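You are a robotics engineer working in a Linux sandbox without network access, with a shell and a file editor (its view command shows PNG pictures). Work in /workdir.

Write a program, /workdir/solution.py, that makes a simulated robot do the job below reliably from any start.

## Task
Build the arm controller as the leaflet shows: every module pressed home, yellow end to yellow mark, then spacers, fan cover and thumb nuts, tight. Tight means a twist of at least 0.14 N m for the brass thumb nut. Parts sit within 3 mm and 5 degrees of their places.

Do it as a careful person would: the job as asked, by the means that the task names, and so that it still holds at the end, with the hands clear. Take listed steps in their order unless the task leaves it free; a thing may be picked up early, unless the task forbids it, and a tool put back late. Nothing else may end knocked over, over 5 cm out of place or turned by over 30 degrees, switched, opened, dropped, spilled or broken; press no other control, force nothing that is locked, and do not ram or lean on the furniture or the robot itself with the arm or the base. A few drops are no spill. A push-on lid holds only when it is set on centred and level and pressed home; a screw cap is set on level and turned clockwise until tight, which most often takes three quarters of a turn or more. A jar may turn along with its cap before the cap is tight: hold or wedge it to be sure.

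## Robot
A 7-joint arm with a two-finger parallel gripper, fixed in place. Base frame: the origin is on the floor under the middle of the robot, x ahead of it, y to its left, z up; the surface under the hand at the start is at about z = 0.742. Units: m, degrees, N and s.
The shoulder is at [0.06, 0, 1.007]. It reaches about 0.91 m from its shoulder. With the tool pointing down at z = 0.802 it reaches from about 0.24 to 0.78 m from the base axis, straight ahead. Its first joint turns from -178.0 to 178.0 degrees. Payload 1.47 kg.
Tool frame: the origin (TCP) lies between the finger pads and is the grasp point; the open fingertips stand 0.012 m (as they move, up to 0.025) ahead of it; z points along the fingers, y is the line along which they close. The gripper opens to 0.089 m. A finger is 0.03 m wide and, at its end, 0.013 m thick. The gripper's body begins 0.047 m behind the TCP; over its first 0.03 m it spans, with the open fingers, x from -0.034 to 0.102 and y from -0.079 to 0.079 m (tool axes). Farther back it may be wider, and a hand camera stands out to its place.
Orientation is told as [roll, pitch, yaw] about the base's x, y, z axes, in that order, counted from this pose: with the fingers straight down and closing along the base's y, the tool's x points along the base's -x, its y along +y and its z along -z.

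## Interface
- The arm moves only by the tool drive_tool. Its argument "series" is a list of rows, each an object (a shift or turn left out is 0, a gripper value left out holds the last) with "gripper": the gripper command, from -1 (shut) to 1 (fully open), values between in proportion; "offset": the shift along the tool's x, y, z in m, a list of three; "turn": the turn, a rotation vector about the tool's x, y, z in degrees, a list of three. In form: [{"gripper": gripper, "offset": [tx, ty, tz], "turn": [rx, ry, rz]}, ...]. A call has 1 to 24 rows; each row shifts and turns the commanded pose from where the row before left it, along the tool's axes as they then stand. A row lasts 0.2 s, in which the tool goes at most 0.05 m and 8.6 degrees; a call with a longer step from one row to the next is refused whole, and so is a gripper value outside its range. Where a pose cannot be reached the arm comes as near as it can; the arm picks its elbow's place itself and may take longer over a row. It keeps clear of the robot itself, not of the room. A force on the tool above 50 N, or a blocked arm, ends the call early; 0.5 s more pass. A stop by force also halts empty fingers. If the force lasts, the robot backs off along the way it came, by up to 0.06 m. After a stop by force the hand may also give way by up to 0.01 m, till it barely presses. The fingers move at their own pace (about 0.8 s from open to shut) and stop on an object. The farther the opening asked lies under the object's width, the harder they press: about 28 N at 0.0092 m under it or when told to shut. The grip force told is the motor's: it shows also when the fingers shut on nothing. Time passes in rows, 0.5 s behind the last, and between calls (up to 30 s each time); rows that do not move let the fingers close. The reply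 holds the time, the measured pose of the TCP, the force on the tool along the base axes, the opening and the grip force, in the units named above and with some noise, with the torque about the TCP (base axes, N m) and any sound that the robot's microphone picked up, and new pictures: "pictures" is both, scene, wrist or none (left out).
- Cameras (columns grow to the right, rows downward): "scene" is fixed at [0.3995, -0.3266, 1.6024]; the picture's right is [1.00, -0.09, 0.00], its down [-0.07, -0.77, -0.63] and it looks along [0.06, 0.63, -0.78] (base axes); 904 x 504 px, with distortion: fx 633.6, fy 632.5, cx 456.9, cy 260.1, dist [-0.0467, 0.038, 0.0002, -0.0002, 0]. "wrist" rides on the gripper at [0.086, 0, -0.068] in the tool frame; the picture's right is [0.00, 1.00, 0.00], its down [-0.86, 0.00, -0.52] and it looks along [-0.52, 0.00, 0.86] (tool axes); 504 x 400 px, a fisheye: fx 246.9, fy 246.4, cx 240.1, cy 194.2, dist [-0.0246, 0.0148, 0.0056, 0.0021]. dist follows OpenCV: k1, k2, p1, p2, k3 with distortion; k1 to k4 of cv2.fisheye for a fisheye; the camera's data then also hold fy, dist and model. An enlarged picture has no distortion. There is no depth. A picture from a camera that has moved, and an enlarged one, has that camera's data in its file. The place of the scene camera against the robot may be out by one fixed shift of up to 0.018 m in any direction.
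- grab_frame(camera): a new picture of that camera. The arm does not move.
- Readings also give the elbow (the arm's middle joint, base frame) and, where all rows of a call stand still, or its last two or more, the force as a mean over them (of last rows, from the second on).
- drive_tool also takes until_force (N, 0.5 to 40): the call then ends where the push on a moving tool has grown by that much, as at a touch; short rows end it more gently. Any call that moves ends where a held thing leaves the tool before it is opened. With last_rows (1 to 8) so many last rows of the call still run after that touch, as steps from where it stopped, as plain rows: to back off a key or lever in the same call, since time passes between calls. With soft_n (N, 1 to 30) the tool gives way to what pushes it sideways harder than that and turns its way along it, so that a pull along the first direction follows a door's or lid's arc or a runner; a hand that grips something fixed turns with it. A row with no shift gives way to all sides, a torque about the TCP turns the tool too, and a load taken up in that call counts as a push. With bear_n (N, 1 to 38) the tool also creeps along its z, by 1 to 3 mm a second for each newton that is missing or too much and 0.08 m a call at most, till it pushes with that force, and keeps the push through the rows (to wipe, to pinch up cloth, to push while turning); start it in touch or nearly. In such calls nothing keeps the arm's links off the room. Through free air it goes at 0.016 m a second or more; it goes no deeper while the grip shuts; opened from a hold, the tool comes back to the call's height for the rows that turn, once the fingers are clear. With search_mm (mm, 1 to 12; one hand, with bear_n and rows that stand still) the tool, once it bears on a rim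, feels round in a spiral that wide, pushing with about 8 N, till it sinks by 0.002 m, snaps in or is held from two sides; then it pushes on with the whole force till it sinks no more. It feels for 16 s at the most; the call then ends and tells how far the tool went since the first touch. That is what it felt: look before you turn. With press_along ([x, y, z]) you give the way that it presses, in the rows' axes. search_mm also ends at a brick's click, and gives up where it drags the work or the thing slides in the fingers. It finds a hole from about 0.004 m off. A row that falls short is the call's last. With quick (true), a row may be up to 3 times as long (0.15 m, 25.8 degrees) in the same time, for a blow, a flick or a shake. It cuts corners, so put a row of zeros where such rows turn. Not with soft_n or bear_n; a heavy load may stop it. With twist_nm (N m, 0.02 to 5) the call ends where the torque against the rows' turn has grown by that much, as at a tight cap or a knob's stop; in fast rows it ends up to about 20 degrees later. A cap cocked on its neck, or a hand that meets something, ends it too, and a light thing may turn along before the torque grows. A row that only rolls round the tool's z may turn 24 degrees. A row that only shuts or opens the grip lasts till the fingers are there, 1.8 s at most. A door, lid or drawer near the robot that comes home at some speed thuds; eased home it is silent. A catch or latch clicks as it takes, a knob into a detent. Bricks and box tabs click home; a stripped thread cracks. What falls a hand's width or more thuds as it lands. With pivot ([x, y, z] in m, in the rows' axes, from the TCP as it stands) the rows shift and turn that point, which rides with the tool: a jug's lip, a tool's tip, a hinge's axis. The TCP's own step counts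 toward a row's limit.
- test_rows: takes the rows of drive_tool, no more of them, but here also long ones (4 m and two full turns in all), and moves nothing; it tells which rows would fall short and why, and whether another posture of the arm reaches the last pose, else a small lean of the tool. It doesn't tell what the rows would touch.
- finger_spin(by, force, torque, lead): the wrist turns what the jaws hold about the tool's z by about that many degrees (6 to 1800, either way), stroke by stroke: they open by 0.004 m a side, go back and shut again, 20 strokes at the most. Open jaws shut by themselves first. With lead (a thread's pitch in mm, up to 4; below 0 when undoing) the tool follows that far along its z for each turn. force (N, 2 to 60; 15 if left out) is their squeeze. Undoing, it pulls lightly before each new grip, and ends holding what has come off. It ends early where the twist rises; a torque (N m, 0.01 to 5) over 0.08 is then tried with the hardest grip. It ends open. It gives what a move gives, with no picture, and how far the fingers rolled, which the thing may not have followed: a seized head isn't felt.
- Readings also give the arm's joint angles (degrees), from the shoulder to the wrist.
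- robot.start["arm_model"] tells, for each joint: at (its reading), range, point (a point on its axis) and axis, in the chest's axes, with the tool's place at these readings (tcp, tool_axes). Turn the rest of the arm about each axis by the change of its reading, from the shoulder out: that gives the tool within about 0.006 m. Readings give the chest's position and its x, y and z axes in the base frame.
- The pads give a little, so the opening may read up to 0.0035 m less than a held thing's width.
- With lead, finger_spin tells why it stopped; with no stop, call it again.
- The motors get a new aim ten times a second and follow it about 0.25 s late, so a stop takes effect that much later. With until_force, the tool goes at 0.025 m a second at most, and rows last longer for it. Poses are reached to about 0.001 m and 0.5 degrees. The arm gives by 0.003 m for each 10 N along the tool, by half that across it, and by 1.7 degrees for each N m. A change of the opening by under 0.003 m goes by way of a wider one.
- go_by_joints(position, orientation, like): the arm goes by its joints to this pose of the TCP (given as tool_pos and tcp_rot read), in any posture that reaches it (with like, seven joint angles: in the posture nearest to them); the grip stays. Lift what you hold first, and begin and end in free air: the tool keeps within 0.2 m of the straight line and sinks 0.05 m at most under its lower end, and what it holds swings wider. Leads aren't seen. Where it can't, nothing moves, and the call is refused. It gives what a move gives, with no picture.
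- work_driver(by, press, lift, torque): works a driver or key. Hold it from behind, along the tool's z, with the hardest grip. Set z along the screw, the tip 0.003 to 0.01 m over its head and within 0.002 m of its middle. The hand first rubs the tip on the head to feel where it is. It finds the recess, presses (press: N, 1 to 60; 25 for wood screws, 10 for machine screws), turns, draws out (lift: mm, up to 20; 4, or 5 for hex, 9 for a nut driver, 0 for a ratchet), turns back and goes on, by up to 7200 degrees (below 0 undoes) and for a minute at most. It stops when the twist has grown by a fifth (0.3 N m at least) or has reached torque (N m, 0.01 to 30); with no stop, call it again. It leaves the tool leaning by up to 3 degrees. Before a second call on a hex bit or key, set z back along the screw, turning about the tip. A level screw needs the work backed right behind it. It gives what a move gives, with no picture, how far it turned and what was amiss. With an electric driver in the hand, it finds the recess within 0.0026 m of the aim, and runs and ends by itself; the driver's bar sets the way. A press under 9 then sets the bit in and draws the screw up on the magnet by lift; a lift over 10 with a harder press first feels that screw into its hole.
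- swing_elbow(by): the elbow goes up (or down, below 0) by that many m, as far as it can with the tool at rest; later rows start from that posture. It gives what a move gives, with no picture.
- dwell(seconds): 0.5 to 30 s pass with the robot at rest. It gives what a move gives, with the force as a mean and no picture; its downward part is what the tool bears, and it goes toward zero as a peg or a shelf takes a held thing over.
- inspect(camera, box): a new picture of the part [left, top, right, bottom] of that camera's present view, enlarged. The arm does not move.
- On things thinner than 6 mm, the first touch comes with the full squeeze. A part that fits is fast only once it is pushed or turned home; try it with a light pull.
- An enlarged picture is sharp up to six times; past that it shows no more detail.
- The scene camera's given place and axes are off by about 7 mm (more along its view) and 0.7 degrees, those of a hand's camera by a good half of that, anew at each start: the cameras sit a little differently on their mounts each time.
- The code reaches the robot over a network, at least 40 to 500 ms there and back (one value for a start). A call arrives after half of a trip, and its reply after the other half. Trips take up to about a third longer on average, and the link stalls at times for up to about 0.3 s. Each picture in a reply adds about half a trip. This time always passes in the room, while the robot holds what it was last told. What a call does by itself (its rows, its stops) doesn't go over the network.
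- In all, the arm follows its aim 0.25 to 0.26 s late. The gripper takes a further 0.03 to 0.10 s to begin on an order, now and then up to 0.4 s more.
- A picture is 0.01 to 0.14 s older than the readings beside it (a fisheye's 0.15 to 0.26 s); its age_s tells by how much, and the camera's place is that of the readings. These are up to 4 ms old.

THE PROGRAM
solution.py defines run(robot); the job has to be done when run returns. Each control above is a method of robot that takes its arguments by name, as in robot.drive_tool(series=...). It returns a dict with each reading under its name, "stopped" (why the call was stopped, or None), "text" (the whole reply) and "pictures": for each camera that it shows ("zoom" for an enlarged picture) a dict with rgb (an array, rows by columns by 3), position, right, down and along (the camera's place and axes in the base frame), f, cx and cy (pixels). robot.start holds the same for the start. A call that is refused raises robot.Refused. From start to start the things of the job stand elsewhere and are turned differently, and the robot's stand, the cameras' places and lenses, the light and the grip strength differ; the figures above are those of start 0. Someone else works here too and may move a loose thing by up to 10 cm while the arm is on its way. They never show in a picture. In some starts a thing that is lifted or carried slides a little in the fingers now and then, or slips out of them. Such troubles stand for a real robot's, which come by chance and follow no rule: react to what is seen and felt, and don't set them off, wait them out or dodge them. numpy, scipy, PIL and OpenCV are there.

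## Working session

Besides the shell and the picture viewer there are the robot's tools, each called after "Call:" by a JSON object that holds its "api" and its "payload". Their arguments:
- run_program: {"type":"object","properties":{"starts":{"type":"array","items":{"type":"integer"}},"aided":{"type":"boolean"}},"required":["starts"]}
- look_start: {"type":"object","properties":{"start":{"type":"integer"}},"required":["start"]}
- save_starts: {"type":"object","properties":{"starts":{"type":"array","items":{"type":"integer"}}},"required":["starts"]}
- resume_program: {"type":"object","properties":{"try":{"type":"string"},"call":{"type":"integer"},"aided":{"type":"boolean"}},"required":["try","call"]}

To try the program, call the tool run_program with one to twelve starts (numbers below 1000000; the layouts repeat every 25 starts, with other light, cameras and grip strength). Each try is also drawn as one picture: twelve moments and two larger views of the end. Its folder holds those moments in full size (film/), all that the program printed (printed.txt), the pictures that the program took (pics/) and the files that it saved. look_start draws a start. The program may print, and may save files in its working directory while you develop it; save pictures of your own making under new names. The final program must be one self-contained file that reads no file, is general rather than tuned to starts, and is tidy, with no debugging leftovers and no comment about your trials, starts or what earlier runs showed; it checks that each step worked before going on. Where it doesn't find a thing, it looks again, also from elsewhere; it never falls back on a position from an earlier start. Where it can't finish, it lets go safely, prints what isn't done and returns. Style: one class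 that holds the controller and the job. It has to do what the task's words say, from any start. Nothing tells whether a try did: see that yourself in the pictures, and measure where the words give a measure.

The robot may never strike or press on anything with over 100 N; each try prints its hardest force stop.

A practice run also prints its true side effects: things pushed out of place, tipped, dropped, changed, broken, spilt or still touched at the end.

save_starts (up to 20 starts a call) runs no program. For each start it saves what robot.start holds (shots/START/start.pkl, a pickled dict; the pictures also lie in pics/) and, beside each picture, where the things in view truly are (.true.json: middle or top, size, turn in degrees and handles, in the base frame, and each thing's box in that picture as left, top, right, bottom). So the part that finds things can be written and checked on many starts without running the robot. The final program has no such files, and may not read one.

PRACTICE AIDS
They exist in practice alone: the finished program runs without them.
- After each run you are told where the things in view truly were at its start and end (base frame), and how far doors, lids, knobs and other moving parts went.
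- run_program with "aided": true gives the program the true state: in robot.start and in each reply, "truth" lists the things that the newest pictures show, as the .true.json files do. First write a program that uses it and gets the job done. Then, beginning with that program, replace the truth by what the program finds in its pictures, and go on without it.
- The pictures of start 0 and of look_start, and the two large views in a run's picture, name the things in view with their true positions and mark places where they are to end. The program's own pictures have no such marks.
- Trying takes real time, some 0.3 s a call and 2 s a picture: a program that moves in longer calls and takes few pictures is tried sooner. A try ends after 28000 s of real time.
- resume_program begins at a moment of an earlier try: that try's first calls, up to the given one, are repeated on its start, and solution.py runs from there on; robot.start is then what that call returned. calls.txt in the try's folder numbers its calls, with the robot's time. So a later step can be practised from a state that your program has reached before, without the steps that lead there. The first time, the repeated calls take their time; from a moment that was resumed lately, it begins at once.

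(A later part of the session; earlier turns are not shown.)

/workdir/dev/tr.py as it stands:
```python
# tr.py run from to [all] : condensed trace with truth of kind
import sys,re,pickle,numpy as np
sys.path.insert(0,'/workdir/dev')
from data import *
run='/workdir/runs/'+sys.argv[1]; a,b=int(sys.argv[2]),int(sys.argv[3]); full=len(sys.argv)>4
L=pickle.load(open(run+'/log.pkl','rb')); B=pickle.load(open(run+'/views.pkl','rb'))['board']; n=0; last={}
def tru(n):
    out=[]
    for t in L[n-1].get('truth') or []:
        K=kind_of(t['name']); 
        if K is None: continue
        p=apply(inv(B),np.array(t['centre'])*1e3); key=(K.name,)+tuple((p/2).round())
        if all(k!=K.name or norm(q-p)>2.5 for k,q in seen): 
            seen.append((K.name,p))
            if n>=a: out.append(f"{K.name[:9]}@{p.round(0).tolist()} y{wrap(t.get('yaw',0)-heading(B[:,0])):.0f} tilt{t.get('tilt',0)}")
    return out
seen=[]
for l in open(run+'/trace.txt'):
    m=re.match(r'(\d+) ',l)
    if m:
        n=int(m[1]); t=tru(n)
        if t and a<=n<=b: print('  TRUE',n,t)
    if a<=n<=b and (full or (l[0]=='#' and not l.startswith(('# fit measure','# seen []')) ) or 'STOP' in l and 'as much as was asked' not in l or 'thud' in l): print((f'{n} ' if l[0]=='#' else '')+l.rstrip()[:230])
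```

```bash
cd /workdir; python3 dev/tr.py 017_start105 812 828 1 | cut -c1-220; python3 dev/tr.py 017_start105 780 812 | cut -c1-200 | head; grep -B4 -A1 "refused" runs/017_start105/trace.txt | head -12 | cut -c1-200;  grep -B3 "# refused" runs/017_start102/trace.txt | cut -c1-200; python3 dev/tr.py 017_start109 476 510 | cut -c1-250
```

```text
812 drive series=4 t1614.8 [387.2, 356.3, 842.7] [0.0, -0.1, 140.3] gap 20.7
812 # RESULT 11 spacer None True []
812 # ===== 9 spacer
813 go_by_joints  t1617.4 [435.2, 322.1, 871.6] [-0.1, 9.9, -139.1] gap 20.7
814 dwell  t1618.4 [435.1, 322.3, 871.3] [-0.1, 9.8, -139.2] gap 20.7
815 inspect box=[152, 22, 329, 199]
815 # seen ['spacer@[-22.0, 134.0] y45 m0.71 t1.12', 'thumb nut@[2.0, 136.0] y45 m0.88 t1.38']
816 go_by_joints  t1620.7 [487.6, 364.3, 833.9] [0.2, 0.1, 179.6] gap 20.7
817 drive series=1 g=24.0 t1621.5 [487.5, 364.3, 833.7] [0.1, 0.2, 179.6] gap 23.5
818 dwell  t1622.5 [487.4, 364.3, 833.7] [0.1, 0.2, 179.6] gap 23.5
819 inspect box=[165, 115, 318, 267]
819 # fit pick spacer q0.44 [0.09, -0.14, 0.77, 0.0, -0.0, -0.18]
819 # support 0.21
819 # support 0.61
819 # !!!!! the spacer is not where it was
820 drive series=1 until_force=20 t1623.5 [488.3, 363.7, 841.7] [0.1, 0.2, 179.6] gap 23.5
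820 # ===== 9 spacer
821 go_by_joints  t1625.2 [437.1, 320.1, 871.2] [0.1, 10.0, -139.6] gap 23.5
822 dwell  t1626.2 [437.4, 320.3, 871.1] [0.1, 9.9, -139.7] gap 23.5
823 inspect box=[151, 22, 329, 200]
823 # seen ['spacer@[-22.0, 134.0] y45 m0.72 t1.14', 'thumb nut@[3.0, 136.0] y52 m0.93 t1.43']
824 go_by_joints  t1628.4 [488.8, 363.5, 833.4] [0.1, 0.2, -179.6] gap 23.5
825 drive series=1 g=24.0 t1629.2 [488.3, 363.5, 833.4] [0.0, 0.2, -179.4] gap 23.5
826 dwell  t1630.2 [488.3, 363.5, 833.4] [0.0, 0.2, -179.4] gap 23.5
827 inspect box=[165, 116, 318, 268]
827 # fit pick spacer q0.37 [-0.01, -0.0, 0.01, 0.0, 0.0, -0.22]
827 # support 0.31
827 # support 0.60
827 # !!!!! the spacer is not where it was
828 drive series=1 until_force=20 t1631.2 [488.1, 363.1, 842.0] [0.0, 0.3, -179.4] gap 23.5
828 # ===== 9 spacer
787 # studied green plu@[-15.0, -23.0] y-17 up-0.24 t0.92 q0.89 z11.5 ['gree', 'spac']
787 # moving green plu@[-15.0, -23.0] y-17 up-0.24 t0.92 None
787 # !!!!! there is no way to grasp the green plug
787 # RESULT 10 green plug board False ['a move ended early: injected: the held t', 'there is no way to grasp the green plug', 'there is no way to grasp the green plug', 'go_by_joints was refused: it 
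791 # ===== 8 spacer
794 # seen ['thumb nut@[2.0, 136.0] y42 m0.78 t1.28', 'spacer@[-26.0, 134.0] y45 m0.65 t0.99', 'spacer@[-41.0, 125.0] y45 m0.73 t1.23']
798 # fit pick spacer q0.79 [0.01, 0.01, -0.88, 0.0, 0.0, -1.24]
798 # support 0.82
798 # support 0.98
  TRUE 804 ['spacer@[-40.0, 123.0, 69.0] y-110 tilt0']
772 go_by_joints  t1532.3 [145.4, 291.4, 798.3] [-0.3, 35.1, -36.2] gap 0.4
773 dwell  t1533.4 [145.1, 291.3, 798.3] [-0.3, 35.1, -36.2] gap 0.4
774 inspect box=[163, 34, 317, 188]
775 go_by_joints  t1537.2 [64.4, 240.3, 799.9] [-0.1, -15.9, -90.8] gap 0.4
# refused go_by_joints it found no way there; nothing moved
# !!!!! go_by_joints was refused: it found no way there; nothing moved
776 drive series=3 until_force=20 t1539.5 [64.8, 240.7, 842.1] [-0.2, -15.9, -90.8] gap 0.4
--
787 inspect box=[163, 35, 318, 189]
# studied green plu@[-15.0, -23.0] y-17 up-0.24 t0.92 q0.89 z11.5 ['gree', 'spac']
# moving green plu@[-15.0, -23.0] y-17 up-0.24 t0.92 None
# !!!!! there is no way to grasp the green plug
377 dwell  t848.7 [313.9, -355.9, 1003.0] [0.1, 9.9, 125.2] gap 0.3
378 inspect box=[139, 12, 337, 211]
# seen ['orange re@[168.0, 8.0] y118 m0.78 t1.12', 'green plu@[309.0, -143.0] y-127 m0.95 t1.43', 'orange re@[217.0, -114.0] y127 m0.71 t1.10']
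# refused go_by_joints it found no way there; nothing moved
476 # !!!!! a move ended early: injected: the held thing left the tool
476 # ===== 5 orange relay
479 # seen ['green plu@[85.0, -87.0] y127 m0.89 t1.35', 'thumb nut@[2.0, -111.0] y44 m0.87 t1.25', 'thumb nut@[-91.0, -92.0] y44 m0.80 t1.24', 'thumb nut@[4.0, 115.0] y44 m0.94 t1.44']
482 # seen ['orange re@[-156.0, -68.0] y142 m0.66 t0.89', 'orange re@[-204.0, -59.0] y-80 m0.60 t0.62']
490 # studied spacer@[-196.0, -56.0] y-84 up0.00 t1.27 q0.97 z1.4 ['gree', 'spac', 'thum', 'oran']
493 # seen ['thumb nut@[-92.0, -92.0] y34 m0.87 t1.37', 'spacer@[-188.0, -55.0] y46 m0.38 t0.87']
496 # seen ['thumb nut@[2.0, -111.0] y49 m0.96 t1.46', 'thumb nut@[-92.0, -92.0] y44 m0.96 t1.46', 'orange re@[-9.0, -155.0] y109 m0.96 t1.32', 'fan cover@[-257.0, 3.0] y89 m0.76 t1.19', 'spacer@[-203.0, -57.0] y45 m0.56 t0.86', 'spac
499 # seen ['orange re@[-157.0, -68.0] y142 m0.52 t0.77']
506 # studied thumb nut@[-199.0, -90.0] y-22 up0.02 t-0.00 q0.18 z-0.1 ['oran', 'thum']
509 # seen ['orange re@[-157.0, -69.0] y143 m0.51 t0.83']
```

```bash
cd /workdir; ls; ls dev dev/src; wc -l dev/src/*.py dev/main.py; cat solution.py | head; cat dev/build.sh
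```

```text
dev
pics
runs
shots
solution.py
start0
tmp
dev:
__pycache__
base.py
board1.py
board2.py
build.sh
crop.py
data.py
dev.py
e1.py
e2.py
e3.py
e4.py
e5.py
e6.py
e7.py
e8.py
e9.py
ed.py
fails.py
fit.py
inj.py
kin.py
load.py
main.py
mont.py
parts1.py
pr.sh
show.py
src
src_013
tr.py
trace.py

dev/src:
a_head.py
b_things.py
c_robot.py
d_fit.py
e_find.py
f_bench.py
g_grasp.py
h_job.py
   118 dev/src/a_head.py
   153 dev/src/b_things.py
   273 dev/src/c_robot.py
    73 dev/src/d_fit.py
   240 dev/src/e_find.py
   200 dev/src/f_bench.py
   191 dev/src/g_grasp.py
   170 dev/src/h_job.py
  1418 dev/main.py
  2836 total
import sys; sys.path.insert(0,'/workdir/dev')
from inj import run
#!/bin/bash
cd /workdir/dev; cat src/*.py > main.py; wc -l main.py
```

```bash
cd /workdir/dev/src; cat a_head.py b_things.py
```

```text
"""Builds the arm controller: modules, spacers, fan cover and thumb nuts.

Lengths are in mm and angles in degrees. A pose is a 4 x 4 matrix in the base frame.
"""
from contextlib import suppress
from itertools import product
from operator import attrgetter
from types import SimpleNamespace as Record

import cv2
import numpy as np
from numpy.linalg import inv, norm
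from scipy import ndimage
from scipy.spatial.transform import Rotation

X, Y, Z = np.eye(3)


# ---------------------------------------------------------------- geometry

def shift(x=0.0, y=0.0, z=0.0):
    pose = np.eye(4)
    pose[:3, 3] = x, y, z
    return pose


def turn(axis, angle):
    pose = np.eye(4)
    pose[:3, :3] = cv2.Rodrigues(np.radians(angle) * np.asarray(axis, float))[0]
    return pose


def motion(step):
    """The pose for a shift and a rotation vector, given as six numbers."""
    return shift(*step[:3]) @ turn(step[3:], 1)


def difference(start, end):
    """The shift and rotation vector from one pose to another, in the axes of the first."""
    between = inv(start) @ end
    return np.r_[between[:3, 3], Rotation.from_matrix(between[:3, :3]).as_rotvec(degrees=True)]


def apply(pose, points):
    return np.asarray(points, float) @ pose[:3, :3].T + pose[:3, 3]


def wrap(angle):
    return (angle + 180) % 360 - 180


def heading(vector):
    return np.degrees(np.arctan2(vector[1], vector[0]))


def hand(yaw, tilt=0.0):
    """Fingers down and camera toward yaw; a positive tilt raises the camera's side."""
    return turn(Z, yaw) @ turn(X, 180) @ turn(Y, tilt)


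def fingertip(gap):
    """How far the fingertips stand ahead of the TCP at this opening."""
    return np.sqrt(55 ** 2 - (gap / 2 - 8.5) ** 2) - 29.7


def prism(outline, low, high, colour):
    """An upright convex solid: its corners and the planes that bound it."""
    sides = np.roll(outline, -1, 0) - outline
    normals = np.c_[sides[:, 1], -sides[:, 0]] / norm(sides, axis=1)[:, None]
    walls = np.c_[normals, np.zeros(len(outline)), -(normals * outline).sum(1)]
    corners = np.array([np.c_[outline, np.full(len(outline), z)] for z in (low, high)])
    return Record(corners=corners, planes=np.r_[walls, [[0, 0, 1, -high], [0, 0, -1, low]]],
                  low=low, high=high, colour=colour, round=len(outline) > 4)


def block(x, y, length, width, low, high, colour=None, angle=0):
    square = np.array([[1, 1], [-1, 1], [-1, -1], [1, -1]]) * [length / 2, width / 2]
    return prism(square @ turn(Z, angle)[:2, :2].T + [x, y], low, high, colour)


def rod(x, y, diameter, low, high, colour=None):
    angles = np.radians(np.arange(0, 360, 15))
    return prism(np.c_[np.cos(angles), np.sin(angles)] * diameter / 2 + [x, y], low, high, colour)


def region(pose, low, high):
    """The six planes of a box that spans low to high in the given frame."""
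    planes = np.r_[np.c_[np.eye(3), -np.array(high, float)], np.c_[-np.eye(3), low]]
    return planes @ inv(pose)


def skin(low, high, spacing):
    """Points on the surface of a box."""
    axes = [np.linspace(a, b, int(np.ceil((b - a) / spacing)) + 1) for a, b in zip(low, high)]
    points = np.array(list(product(*axes)))
    return points[((points == low) | (points == high)).any(1)]


def largest(mask):
    """The largest connected patch of a mask, without specks and slits."""
    labels, _ = ndimage.label(ndimage.binary_closing(ndimage.binary_opening(mask)))
    return labels == 1 + np.bincount(labels.ravel(), minlength=2)[1:].argmax()


def middle(thing):
    return apply(thing.pose, thing.kind.middle)


def hidden(points, eye, bodies):
    """Which points are hidden from the eye by convex bodies, each given by its planes."""
    result = np.zeros(len(points), bool)
    for planes in bodies:
        start = points @ planes[:, :3].T + planes[:, 3] + 0.12
        slope = (eye - points) @ planes[:, :3].T + 1e-9
        crossing = -start / slope
        result |= np.where(slope > 0, crossing, 1).min(1) > np.where(slope < 0, crossing, 0).max(1)
    return result


# ---------------------------------------------------------------- the things of the job

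# Hue and its spread, saturation and its spread, brightness against the mat and its spread.
COLOURS = {'red': (357, 14, 0.45, 0.18, 0.75, 0.40), 'orange': (20, 5, 0.55, 0.20, 1.15, 0.25),
           'yellow': (48, 6, 0.55, 0.17, 1.15, 0.22), 'brass': (50, 5, 0.35, 0.25, 1.30, 0.18),
           'green': (141, 8, 0.47, 0.09, 0.95, 0.20), 'teal': (181, 8, 0.48, 0.20, 0.80, 0.30),
           'blue': (221, 3, 0.52, 0.19, 0.95, 0.25), 'purple': (262, 11, 0.50, 0.19, 0.72, 0.45),
           'metal': (210, 60, 0.04, 0.07, 1.15, 0.35), 'white': (210, 30, 0.04, 0.06, 1.05, 0.35),
           'black': (210, 30, 0.14, 0.14, 0.35, 0.60), 'side': (210, 35, 0.30, 0.22, 0.45, 0.45),
           'wood': (34, 4, 0.33, 0.10, 1.05, 0.30), 'laminate': (135, 14, 0.42, 0.2, 0.6, 0.3)}
# How often glare bleaches a colour.
GLOSS = {'red': 0.1, 'orange': 0.15, 'yellow': 0.15, 'brass': 0.3, 'teal': 0.05, 'blue': 0.1, 'purple': 0.05, 'black': 0.05}
MAT_HUE = 210
SLACK = 32
PIN_PITCH = 2.54


def edges(solids, spacing):
    """Points along the solids' edges, their directions, and the two faces beside a rod's side lines."""
    lines, plain = [], np.zeros((2, 4))
    for solid in solids:
        (bottom, top), walls = solid.corners, solid.planes[:-2]
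        if solid.colour == 'pins':
            count = round(norm(top[1] - top[0]) / PIN_PITCH)
            pins = top.mean(0) + np.outer(np.arange(count) - (count - 1) / 2, X * PIN_PITCH)
            lines += [(pin * [1, 1, 0], pin, plain) for pin in pins]
        elif solid.colour is not None:
            for k in range(len(top)):
                lines.append((top[k - 1], top[k], plain))
                if solid.high - solid.low > 0.5:
                    lines.append((bottom[k - 1], bottom[k], plain))
                    lines.append((bottom[k], top[k], walls[[k - 1, k]] * solid.round))
    samples = [(a + share * (b - a), (b - a) / norm(b - a), faces) for a, b, faces in lines
               for count in [max(1, int(norm(b - a) / spacing))] for share in (np.arange(count) + 0.5) / count]
    return [np.array(column) for column in zip(*samples)]


def toppling(shape, pose, axis):
    """For each whole degree of turn about a level axis: the height of the centre of mass, and the turn it topples to."""
    arms, turns = apply(pose, shape.corners) - apply(pose, shape.balance), np.arange(360)
    heights = -(np.outer(np.cos(np.radians(turns)), arms[:, 2])
                + np.outer(np.sin(np.radians(turns)), np.cross(axis, arms)[:, 2])).min(1)
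    ends = (turns - 1 + np.argmin([np.roll(heights, 1), heights, np.roll(heights, -1)], 0)) % 360
    for _ in range(8):
        ends = ends[ends]
    return heights, ends


def grounded(shape, pose):
    """The shape turned as in the pose, with its middle over the origin and its lowest point at height 0."""
    return shift(*-apply(pose, shape.middle)[:2], -apply(pose, shape.corners)[:, 2].min()) @ pose


def rests(shape):
    """The poses in which the shape can lie, upright first."""
    return [grounded(shape, turn(axis, angle)) for axis in ((X, Y) if shape.turns else (X,))
            for angle in np.unique(toppling(shape, np.eye(4), axis)[1])
            if (shape.turns == 1 or angle <= 180) and (axis is X or angle % 180) and (shape is not SPACER or angle < 180)]


def kind(name, solids, turns=1, spacing=1.3, boxes=None, warm=False, **more):
    """A kind of thing. It looks the same in so many turns about its z; 0 stands for a round thing.

    The flat patches of a warm kind are known to be redder than what lies round them.
    """
    corners = np.concatenate([solid.corners.reshape(-1, 3) for solid in solids])
    low, high = corners.min(0), corners.max(0)
    boxes = boxes or [(low, high)]
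    volumes = [cv2.contourArea(solid.corners[0, :, :2].astype(np.float32)) * (solid.high - solid.low) for solid in solids]
    return Record(name=name, solids=solids, turns=turns, corners=corners, edges=edges(solids, spacing),
                  middle=(low + high) / 2, size=high - low, boxes=boxes, warm=warm,
                  balance=np.average([solid.corners.mean((0, 1)) for solid in solids], 0, volumes),
                  colours={solid.colour for solid in solids if solid.colour in COLOURS},
                  skin=np.concatenate([skin(*box, max(high - low) / 8) for box in boxes]), **more)


def module(name, colour, length, breadth, pins, mark, fittings, **more):
    """A circuit board on two rows of pins, with its yellow end toward -x."""
    rows = [block(0, side * pins[1], pins[0], *row) for side in (-1, 1)
            for row in ((0.6, 0, 6, 'pins'), (2.5, 6, 8.5, 'black'))]
    return kind(name, rows + [block(0, 0, length, breadth, 8.5, 10.1, colour),
                              block(mark[0], 0, 2.85, mark[1], 10.1, 10.2, 'yellow')] + fittings, **more)


def driver(colour, sink):
    fins = [block(2, 2.35 * k, 13, 1.04, 13, 21.8, sink) for k in range(-2, 3)]
    return module(f'{colour} driver', colour, 21, 15.5, (20.3, 6.35), (-8.6, 10),
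                  [block(2, 0, 13, 10.4, 10.1, 13, sink)] + fins, width=10.4, hold=(2, 11.4, 0))


RED, PURPLE = driver('red', 'metal'), driver('purple', 'purple')
POWER = module('teal power module', 'teal', 35.9, 20.4, (30.5, 8.93), (-16.1, 12.2),
               [block(0.9, 0, 11.7, 11.7, 10.1, 17, 'black'), rod(-9.8, 0, 6.9, 10.1, 18.9, 'metal'),
                rod(12.5, 0, 6.9, 10.1, 18.9, 'metal')], width=35.9, hold=(0, 2.5, 90))
RADIO = module('black radio module', 'black', 28.8, 19, (22.9, 8.27), (-12.7, 12),
               [block(3, 0, 15.6, 13.8, 10.1, 13.5, 'metal')], width=28.8, hold=(0, 2.5, 90))
PROCESSOR = module('blue processor', 'blue', 42.8, 18, (38.1, 7.62), (-19.65, 12),
                   [block(16.9, 0, 8.6, 7.8, 10.1, 13.8, 'metal'), block(-2.9, 0, 8.2, 8.2, 10.1, 11.2, 'black', 45)],
                   width=42.8, hold=(0, 2.5, 90))
RELAY = kind('orange relay', [block(0, side * 6, 15, *row) for side in (-1, 1) for row in ((0.6, 0, 6, 'pins'), (2.5, 5.8, 6, 'black'))]
             + [block(0, 0, 18.8, 15.4, 6, 21.6, 'orange')], turns=2, width=15.4, hold=(0, 10, 0))
PLUG = kind('green plug', [block(0, 0, 17.2, 10, 0, 6.8, 'green'), block(0, 0, 20.7, 14.7, 6.8, 20.6, 'green')]
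            + [rod(x, 0, 3.7, 20.6, 20.7, 'metal') for x in (-6, 0, 6)], turns=2, width=14.7, hold=(0, 10, 0))
SPACER = kind('spacer', [rod(0, 0, 14, 0, 32, 'white'), rod(0, 0, 7.5, 32, 32.05, 'white')],
              turns=0, width=14, hold=(0, 16, 0))
NUT = kind('thumb nut', [rod(0, 0, 12.8, 0, 3, 'brass'), rod(0, 0, 21.5, 3, 12, 'brass')]
           + [rod(0, 0, 6.4, height, height + 0.05, 'brass') for height in (-0.05, 12)],
           turns=0, width=21.5, hold=(0, 2.5, 0))
STUDS = [(-88, 58), (88, 58), (88, -58), (-88, -58)]
COVER = kind('fan cover', [block(0, 0, 40, 40, 3, 23.3, 'black'), block(0, 0, 200, 140, 2.9, 3, 'clear')]
             + [rod(u, v, 9, 2.9, 3, 'clear') for u, v in STUDS], turns=2, spacing=2.5, width=40, hold=(0, 7, 0),
             boxes=[((-100, -70, 0), (100, 70, 3)), ((-20, -20, 3), (20, 20, 23))])
KINDS = [RED, PURPLE, POWER, RADIO, PROCESSOR, RELAY, PLUG, SPACER, COVER, NUT]

STUD_TOP = 41.5
COVER_TOP = 35.0
BOARD_HEIGHT = 11.0
DRIVER_PLACES = [(RED, -51), (PURPLE, -17), (PURPLE, 17), (RED, 51)]
SOCKETS = [(u, 36, 21.65, 6.35) for _, u in DRIVER_PLACES] + [
    (-52, -3, 39.7, 7.62), (3, -3, 25.4, 8.27), (55, -3, 31.3, 8.93), (18, -43, 16.3, 6), (52, -43, 16.3, 6)]
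MARKS = [(u - 13.3, 36) for _, u in DRIVER_PLACES] + [(-76.4, -3), (-14.25, -3), (34.4, -3)]
BOARD = kind('board', [block(0, 0, 222.3, 150.4, -7.0, -6.9, 'white'), block(0, 0, 195.5, 135.5, -0.1, 0, 'laminate')]
             + [block(u, 50.5, 20.3, 7.15, 0, 0.05, part.name.split()[0]) for part, u in DRIVER_PLACES]
             + [block(u, v, 2.94, 14.2, 0, 0.05, 'yellow') for u, v in MARKS]
             + [block(u, v + side * row, length, 4.43, 0, 8, 'black') for u, v, length, row in SOCKETS for side in (-1, 1)]
             + [block(u, -43, 22.5, 14.7, 0, 8.3, 'green') for u in (-52, -18)]
             + [rod(u, v, 6, 0, STUD_TOP) for u, v in STUDS], spacing=3,
             boxes=[((-111, -75, -11), (111, 75, -7)), ((-98, -68, -7), (98, 68, 0)), ((-64, -51, 0), (-6, -35, 8))]
             + [((u - length / 2, v - row - 2.2, 0), (u + length / 2, v + row + 2.2, 8)) for u, v, length, row in SOCKETS]
             + [((u - 3, v - 3, 0), (u + 3, v + 3, STUD_TOP)) for u, v in STUDS])
MARKINGS = kind('board', [solid if solid.colour in ('white', 'red', 'yellow') else Record(**{**vars(solid), 'colour': None})
                          for solid in BOARD.solids], spacing=2, warm=True)
LEAFLET = kind('leaflet', [block(0, 148.5, 420, 297, 0, 0.1, 'white')], spacing=4, warm=True)

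# The leaflet's steps in their order: each part and its place on the board.
PLACES = ([(shape, (u, 36, 2)) for shape, u in DRIVER_PLACES]
          + [(POWER, (55, -3, 2)), (RADIO, (3, -3, 2)), (PROCESSOR, (-52, -3, 2))]
          + [(RELAY, (u, -43, 2)) for u in (18, 52)] + [(PLUG, (u, -43, 2)) for u in (-52, -18)]
          + [(SPACER, (u, v, 0)) for u, v in STUDS] + [(COVER, (0, 0, 32))] + [(NUT, (u, v, COVER_TOP)) for u, v in STUDS])
SOCKET_TOP = 8.3
CARRY_HEIGHT = 65.0
NUT_TWIST = 0.22
DOUBTFUL, SURE = 0.7, 0.82

TABLE = 742.0
FULL_GAP = 89.0
FINGER = np.r_[skin((-16, 0, -42), (16, 13, 0), 4), skin((-12, 0, -72), (12, 32, -40), 8)]
HAND = np.concatenate([skin(low, high, 14) for low, high in (
    ((-7, -87, -92), (7, 87, -44)), ((-29, -52, -85), (31, 52, -47)), ((-37, -52, -155), (37, 52, -85)),
    ((70, -14, -100), (110, 14, -60)), ((37, -8, -130), (80, 8, -95)), ((-58, -18, -121), (-33, 18, -83)),
    ((-38, -45, -300), (38, 45, -155)))])
```

```bash
cd /workdir/dev/src; cat c_robot.py d_fit.py
```

```text
class Assembler:
    """The robot's controller and the job."""

    def __init__(self, robot):
        self.robot = robot
        start = robot.start
        model, chest = start['arm_model'], np.array(start['chest axes']).T
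        origin = 1000 * np.array(start['chest position'])
        self.rest_joints, self.joint_range = np.array(model['at']), np.array(model['range'])
        self.joint_points = 1000 * np.array(model['point']) @ chest.T + origin
        self.joint_axes = np.array(model['axis']) @ chest.T
        self.joint_axes /= norm(self.joint_axes, axis=1)[:, None]
        self.rest_tool = shift(*(1000 * chest @ model['tcp'] + origin))
        self.rest_tool[:3, :3] = Rotation.from_matrix(chest @ np.array(model['tool_axes']).T).as_matrix()
        self.shoulder = self.joint_points[1]
        self.read(start)
        self.aim = self.tool
        self.fisheye = self.view(start['pictures']['wrist'])
        self.mount = inv(self.tool) @ self.fisheye.camera
        self.table = TABLE
        self.board = None
        self.mat = None
        self.furniture = []
        self.tiles = []
        self.needed = [shape for shape, _ in PLACES]
        self.parts = []
        self.fitted = []
        self.upset = []
        self.held = None
        self.clicked = False
        self.dropped = False
        self.last_seen = None

    # ------------------------------------------------------------ readings and plain moves

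    def read(self, reply):
        self.tool = shift(*(1000 * np.array(reply['tool_pos'])))
        self.tool[:3, :3] = Rotation.from_euler('xyz', reply['tcp_rot'], degrees=True).as_matrix()
        self.tool = self.tool @ hand(180)
        self.gap = 1000 * reply['finger_gap']
        self.joints = np.array(reply['joint angles'])

    def call(self, name, **arguments):
        try:
            reply = getattr(self.robot, name)(**arguments)
        except self.robot.Refused as refusal:
            raise RuntimeError(f'{name} was refused: {refusal}') from None
        if 'tool_pos' in reply:
            self.read(reply)
        self.clicked = self.clicked or any(sound in reply['text'] for sound in ('snap', 'click'))
        return reply

    def follow(self, poses, step=45.0, pause=0, **options):
        """Drives through the poses in straight lines; gives the reason if it was stopped."""
        rows, route = [], [self.aim]
        for goal in poses:
            start, whole = route[-1], difference(route[-1], goal)
            count = int(max(norm(whole[:3]) / step, norm(whole[3:]) / 8)) + 1
            route += [start @ motion(whole * (k + 1) / count) for k in range(count)]
        for before, after in zip(route, route[1:]):
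            row = difference(before, after)
            rows.append({'offset': (row[:3] / 1000).tolist(), 'turn': row[3:].tolist()})
        rows += [{}] * pause
        for first in range(0, len(rows), 24):
            reply = self.call('drive_tool', series=rows[first:first + 24], **options)
            self.aim = route[min(first + 24, len(route) - 1)]
            if reply['stopped'] or 'out of reach' in reply['text']:
                self.aim = self.tool
                return reply['stopped'] or 'out of reach'
        return None

    def move(self, *poses, **options):
        stop = self.follow(poses, **options)
        if stop:
            raise RuntimeError(f'a move ended early: {stop}')

    def settle(self, goal, axes, tolerance):
        """Corrects, along these base axes, what the joints' friction leaves between the hand and its goal."""
        for _ in range(6):
            miss = (goal - self.tool)[:3, 3] * axes
            if norm(miss) < tolerance or self.follow([shift(*miss) @ self.aim], pause=1, until_force=5):
                return

    def grip(self, gap):
        self.call('drive_tool', series=[{'gripper': float(np.clip(gap / FULL_GAP * 2 - 1, -1, 1))}])

    def jump(self, joints, goal):
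        """Goes to the pose by the joints."""
        angles = Rotation.from_matrix((goal @ inv(hand(180)))[:3, :3]).as_euler('xyz', degrees=True)
        reply = self.call('go_by_joints', position=(goal[:3, 3] / 1000).tolist(),
                          orientation=angles.tolist(), like=joints.tolist())
        self.aim = self.tool if reply['stopped'] else goal
        if reply['stopped']:
            raise RuntimeError(f'a move ended early: {reply["stopped"]}')

    # ------------------------------------------------------------ reach and clearance

    def forward(self, joints):
        """The tool's pose at these joint angles, with a point and the axis of each joint."""
        pose, points, axes = np.eye(4), [], []
        for point, axis, angle in zip(self.joint_points, self.joint_axes, joints - self.rest_joints):
            points.append(apply(pose, point))
            axes.append(pose[:3, :3] @ axis)
            link = turn(axis, angle)
            link[:3, 3] = point - link[:3, :3] @ point
            pose = pose @ link
        return pose @ self.rest_tool, np.array(points), np.array(axes)

    def spare_reach(self, tool):
        """How far the wrist is from being too near the shoulder or too far from it."""
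        shoulder = apply(inv(tool), self.shoulder)
        distance = np.hypot(norm(shoulder[:2]) - 76, shoulder[2] + 247)
        return min(distance - 172, 640 - distance)

    def posture(self, goal, near=None):
        """Joint angles, elbow up and well inside their range, that reach the pose, or None."""
        if self.spare_reach(goal) < 0:
            return None
        if near is None:
            joints = np.array([heading(apply(goal, [0, 0, -290]) - self.shoulder), 25, 0, 105, 0, 50, 0])
            between = inv(self.forward(joints)[0]) @ goal
            joints[6] = heading([between[0, 0] + between[1, 1], between[1, 0] - between[0, 1]])
        else:
            joints = near.copy()
        ease = np.array([1, 1, 0.25, 1, 0.6, 1, 1])
        for _ in range(25):
            pose, points, axes = self.forward(joints)
            miss = difference(pose, goal)
            error = np.r_[pose[:3, :3] @ miss[:3], pose[:3, :3] @ miss[3:] * 5]
            if norm(error) < 0.3:
                spare = np.minimum(joints - self.joint_range[:, 0], self.joint_range[:, 1] - joints)
                return joints if (spare > [12, 12, 12, 5, 12, 12, 12]).all() and joints[3] > 35 else None
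            slopes = np.r_[np.radians(np.cross(axes, pose[:3, 3] - points).T), 5 * axes.T] * ease
            change = ease * (slopes.T @ np.linalg.solve(slopes @ slopes.T + 0.01 * np.eye(6), error))
            joints += change / max(1, np.abs(change).max() / 25)
        return None

    def assembly(self):
        """The planes of the board and of what is fitted to it."""
        things = [] if self.board is None else [Record(kind=BOARD, pose=self.board)] + self.fitted
        return [region(thing.pose, *box) for thing in things for box in thing.kind.boxes]

    def obstacles(self, without=None):
        """The planes of all that is known to stand about; the table comes last."""
        boxes = self.assembly() + [region(part.pose, *box) for part in self.parts for box in part.kind.boxes
                                   if part is not without and part.trust > DOUBTFUL]
        column = region(shift(*self.shoulder), (-90, -90, -400), (90, 90, 100))
        table = region(shift(z=self.table), (-2000, -2000, -500), (2000, 2000, 0))
        return np.array(boxes + self.furniture + [column, table])

    def clearance(self, tool, gap, obstacles, load=None):
        """The least distance from the hand, and the points it carries, to the obstacles."""
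        finger = FINGER + [0, gap / 2, fingertip(gap)]
        points = [HAND, finger, finger * [1, -1, 1]] + ([] if load is None else [load])
        points = apply(tool, np.concatenate(points))
        low, high = points.min(0), points.max(0)
        normals, offsets = obstacles[..., :3], obstacles[..., 3]
        least = (normals @ (low + high) / 2 - np.abs(normals) @ (high - low) / 2 + offsets).max(1)
        near = least < 30
        if not near.any():
            return 30.0
        return min(30.0, (normals[near] @ points.T + offsets[near][..., None]).max(1).min())

    def passable(self, start, end, obstacles, load, margin):
        """Whether the straight way between two postures keeps the margin from all obstacles."""
        for share in np.linspace(0, 1, int(np.abs(end - start).max() / 3) + 2)[1:]:
            tool = self.forward(start + share * (end - start))[0]
            if self.clearance(tool, self.gap, obstacles, load) < margin:
                return False
        return True

    def route(self, goal):
        """Postures that lead from here to the goal round the leaflet and over the work, or None."""
        start, end = self.joints, self.posture(goal)
        if end is None:
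            return None
        load = None if self.held is None else apply(self.held.grip, self.held.kind.skin)
        obstacles = self.obstacles()
        margin = min(12, *(self.clearance(pose, self.gap, obstacles, load) - 3 for pose in (self.tool, goal)))

        def aside(joints, rise, inward):
            pose = self.forward(joints)[0]
            way = (self.shoulder - pose[:3, 3]) * [1, 1, 0]
            return self.posture(shift(*(way / norm(way) * inward + Z * rise)) @ pose, joints)

        detours = [(0, 0), (25, 0), (60, 0), (30, 60), (100, 60), (60, 130), (140, 130), (100, 220), (220, 100)]
        for detour in detours:
            halfway, first, last = (aside(joints, *detour) for joints in ((start + end) / 2, start, end))
            for stops in [[halfway], [first], [last], [first, last]] if any(detour) else [[]]:
                way = [start] + stops + [end]
                if all(stop is not None for stop in stops) and all(
                        self.passable(a, b, obstacles, load, margin) for a, b in zip(way, way[1:])):
                    return way
        return None

    def travel(self, goal):
        """Takes the hand to a pose in free air, gently if it holds a part."""
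        way = self.route(goal)
        if way is None:
            raise RuntimeError('no free way was found')
        if self.held is None:
            for joints in way[1:-1]:
                self.jump(joints, self.forward(joints)[0])
            self.jump(way[-1], goal)
            return
        poses = [self.forward(a + share * (b - a))[0] for a, b in zip(way, way[1:])
                 for share in np.linspace(0, 1, int(np.abs(b - a).max() / 15) + 2)[1:]]
        self.move(*poses[:-1], goal, step=40)

    # ------------------------------------------------------------ pictures

    @staticmethod
    def view(picture):
        camera = shift(*(1000 * np.array(picture['position'])))
        axes = np.array([picture['right'], picture['down'], picture['along']]).T
        camera[:3, :3] = Rotation.from_matrix(axes).as_matrix()
        return Record(rgb=picture['rgb'], camera=camera, model=picture.get('model'), dist=picture.get('dist'),
                      focal=np.array([picture['f'], picture.get('fy', picture['f'])]),
                      centre=np.array([picture['cx'], picture['cy']]))

    @staticmethod
    def project(view, points, camera=None):
        """The pixels at which base-frame points appear."""
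        local = apply(inv(view.camera if camera is None else camera), points)
        plane = local[..., :2] / np.maximum(local[..., 2:], 1e-3)
        if view.dist is not None:
            radius = np.maximum(norm(plane, axis=-1, keepdims=True), 1e-9)
            if view.model == 'fisheye':
                angle = np.arctan(radius)
                plane = plane * angle / radius * np.polyval([*view.dist[::-1], 1], angle ** 2)
            else:
                plane = plane * np.polyval([view.dist[1], view.dist[0], 1], radius ** 2)
        return plane * view.focal + view.centre

    def fingers(self):
        """The fingers as bodies that may hide things from the camera."""
        inner, tip = self.gap / 2, fingertip(self.gap)
        return [region(self.tool @ turn(Z, side), *box) for side in (0, 180)
                for box in (((-17, inner - 0.3, tip - 42), (17, inner + 14, tip + 1)),
                            ((-15, inner, tip - 75), (15, inner + 32, tip - 38)))]

    def look(self, point=None, span=None, settle=True):
        """A picture from the hand at rest: all it sees, or a patch that wide round a point."""
        if settle:
            self.call('dwell', seconds=0.5)
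        camera = self.tool @ self.mount
        if point is None:
            picture = self.call('grab_frame', camera='wrist')['pictures']['wrist']
        else:
            half = max(42, self.fisheye.focal[0] * np.arctan(span / 2 / norm(point - camera[:3, 3])))
            pixel = self.project(self.fisheye, point, camera)
            box = np.clip([pixel - half, pixel + half], 0, self.fisheye.rgb.shape[1::-1])
            picture = self.call('inspect', camera='wrist', box=box.astype(int).ravel().tolist())['pictures']['zoom']
        view = self.view(picture)
        view.tool, view.camera, view.fingers, view.assembly = self.tool, camera, self.fingers(), np.array(self.assembly())
        return view

    def facing(self, point, distance, yaw, tilt, off):
        """The pose whose camera sees the point at that distance, so many degrees off the tool's z."""
        sight = self.mount[:3, 3] + distance * turn(Y, -off)[:3, 2]
        return shift(*point) @ hand(yaw, tilt) @ shift(*-sight)

    def go_and_look(self, point, distance, span, yaws, tilts=(10, 25, 40, -10), off=12):
        """Looks at the point from the first free place that has a clear sight of it."""
        obstacles = self.obstacles()
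        for tilt, yaw in product(tilts, yaws):
            pose = self.facing(point, distance, yaw, tilt, off)
            blind = hidden(point[None], (pose @ self.mount)[:3, 3], self.furniture)[0]
            if not blind and self.clearance(pose, self.gap, obstacles) > 15 and self.route(pose):
                self.travel(pose)
                return self.look(point, span)
        return None

    # ------------------------------------------------------------ fitting a shape to edges

    def find_edges(self, view, camera, shape, pose, reach):
        """For each visible edge point of the shape, the nearest edge in the picture and its weight."""
        points, directions, faces = shape.edges
        eye = apply(inv(pose), camera[:3, 3])
        seen = (faces @ np.r_[eye, 1]).prod(1) <= 0
        bodies = [solid.planes for solid in shape.solids if solid.colour != 'pins' and (solid.colour or solid.high > 6)]
        nearby = list(view.assembly[(view.assembly @ pose[:, 3]).max(1) < 50]) if shape in KINDS else []
        seen[seen] = ~hidden(points[seen], eye, bodies + [planes @ pose for planes in view.fingers + nearby])
        pixels = self.project(view, apply(pose, points), camera)
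        seen &= ((pixels > 6) & (pixels < np.array(view.rgb.shape[1::-1]) - 7)).all(1)
        points, pixels = points[seen], pixels[seen]
        along = self.project(view, apply(pose, points + directions[seen]), camera) - pixels
        along /= np.maximum(norm(along, axis=1, keepdims=True), 1e-9)
        across = along[:, ::-1] * [1, -1]
        if len(points) == 0:
            return points, pixels, across, np.zeros(0)
        if not hasattr(view, 'tones'):
            view.tones = np.sqrt(view.rgb.astype(np.float32) / 255 + 0.02)
        offsets = np.arange(-reach - 2, reach + 2.01, 0.5)
        line = pixels[:, None] + offsets[:, None] * across[:, None]
        profile = np.mean([cv2.remap(view.tones, (line + k * along[:, None]).astype(np.float32), None,
                                     cv2.INTER_LINEAR, borderMode=cv2.BORDER_REPLICATE) for k in (-2, 0, 2)], 0)
        slope = 2 * ndimage.gaussian_filter1d(profile, 1.6, axis=1, order=1)
        slope = np.maximum(slope[..., 0] - slope[..., 2], 0) if shape.warm else norm(slope, axis=2)
        peaks = slope * (slope >= np.roll(slope, 1, 1)) * (slope > np.roll(slope, -1, 1)) * (abs(offsets) <= reach)
        best = (np.minimum(peaks, 0.04) * np.exp(-1.4 * (offsets / reach) ** 2)).argmax(1).clip(1, len(offsets) - 2)
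        before, peak, after = (slope[np.arange(len(best)), best + k] for k in (-1, 0, 1))
        offset = offsets[best] + (0.25 * (before - after) / np.minimum(before - 2 * peak + after, -1e-9)).clip(-0.5, 0.5)
        weights = ((peaks[np.arange(len(best)), best] - 0.005) / 0.015).clip(0, 1)
        return points, pixels + offset[:, None] * across, across, weights

    def fit(self, views, shape, pose, spread, reaches=(1.5, 1.0, 0.6, 0.4), frame=None):
        """Moves the shape until its edges meet those in the pictures.

        The spread tells how far it may shift and turn in the frame's axes; six more numbers free
        the camera's mount too. Gives the pose, the mount's correction and the share of edges met.
        """
        centre = apply(pose, shape.middle)
        frame = shift(*centre) if frame is None else frame
        local = inv(frame) @ pose
        scales = [view.focal[0] / norm(view.camera[:3, 3] - centre) for view in views]
        stiffness = np.diag(1 / np.array(spread, float) ** 2)
        state, quality = np.zeros(len(spread)), 0.0

        def placed(state):
            return frame @ motion(state[:6]) @ local, motion(state[6:]) if len(state) > 6 else np.eye(4)

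        def misses(state, found):
            where, mount = placed(state)
            return np.concatenate([((self.project(view, apply(where, points), view.camera @ mount) - pixels) * across).sum(1)
                                   for view, (points, pixels, across, _) in zip(views, found)])

        for reach in reaches:
            where, mount = placed(state)
            spans = [max(2.0, reach * scale) for scale in scales]
            found = [self.find_edges(view, view.camera @ mount, shape, where, span) for view, span in zip(views, spans)]
            weights = np.concatenate([entry[3] for entry in found])
            if len(weights) < 10:
                return pose, np.eye(4), 0.0
            spans = np.repeat(spans, [len(entry[3]) for entry in found])
            miss = misses(state, found)
            slopes = np.array([misses(state + 0.01 * unit, found) - miss for unit in np.eye(len(state))]).T / 0.01
            change = np.zeros(len(state))
            for softness in (1, 0.7, 0.5, 0.35, 0.3, 0.3):
                trust = weights / (1 + ((miss + slopes @ change) / (softness * spans)) ** 2) ** 2
                change = -np.linalg.solve(slopes.T @ (slopes * trust[:, None]) + stiffness,
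                                          slopes.T @ (trust * miss) + stiffness @ state)
            state += change
            quality = np.mean(weights * (abs(miss + slopes @ change) < 0.55 * spans))
        return *placed(state), quality
```

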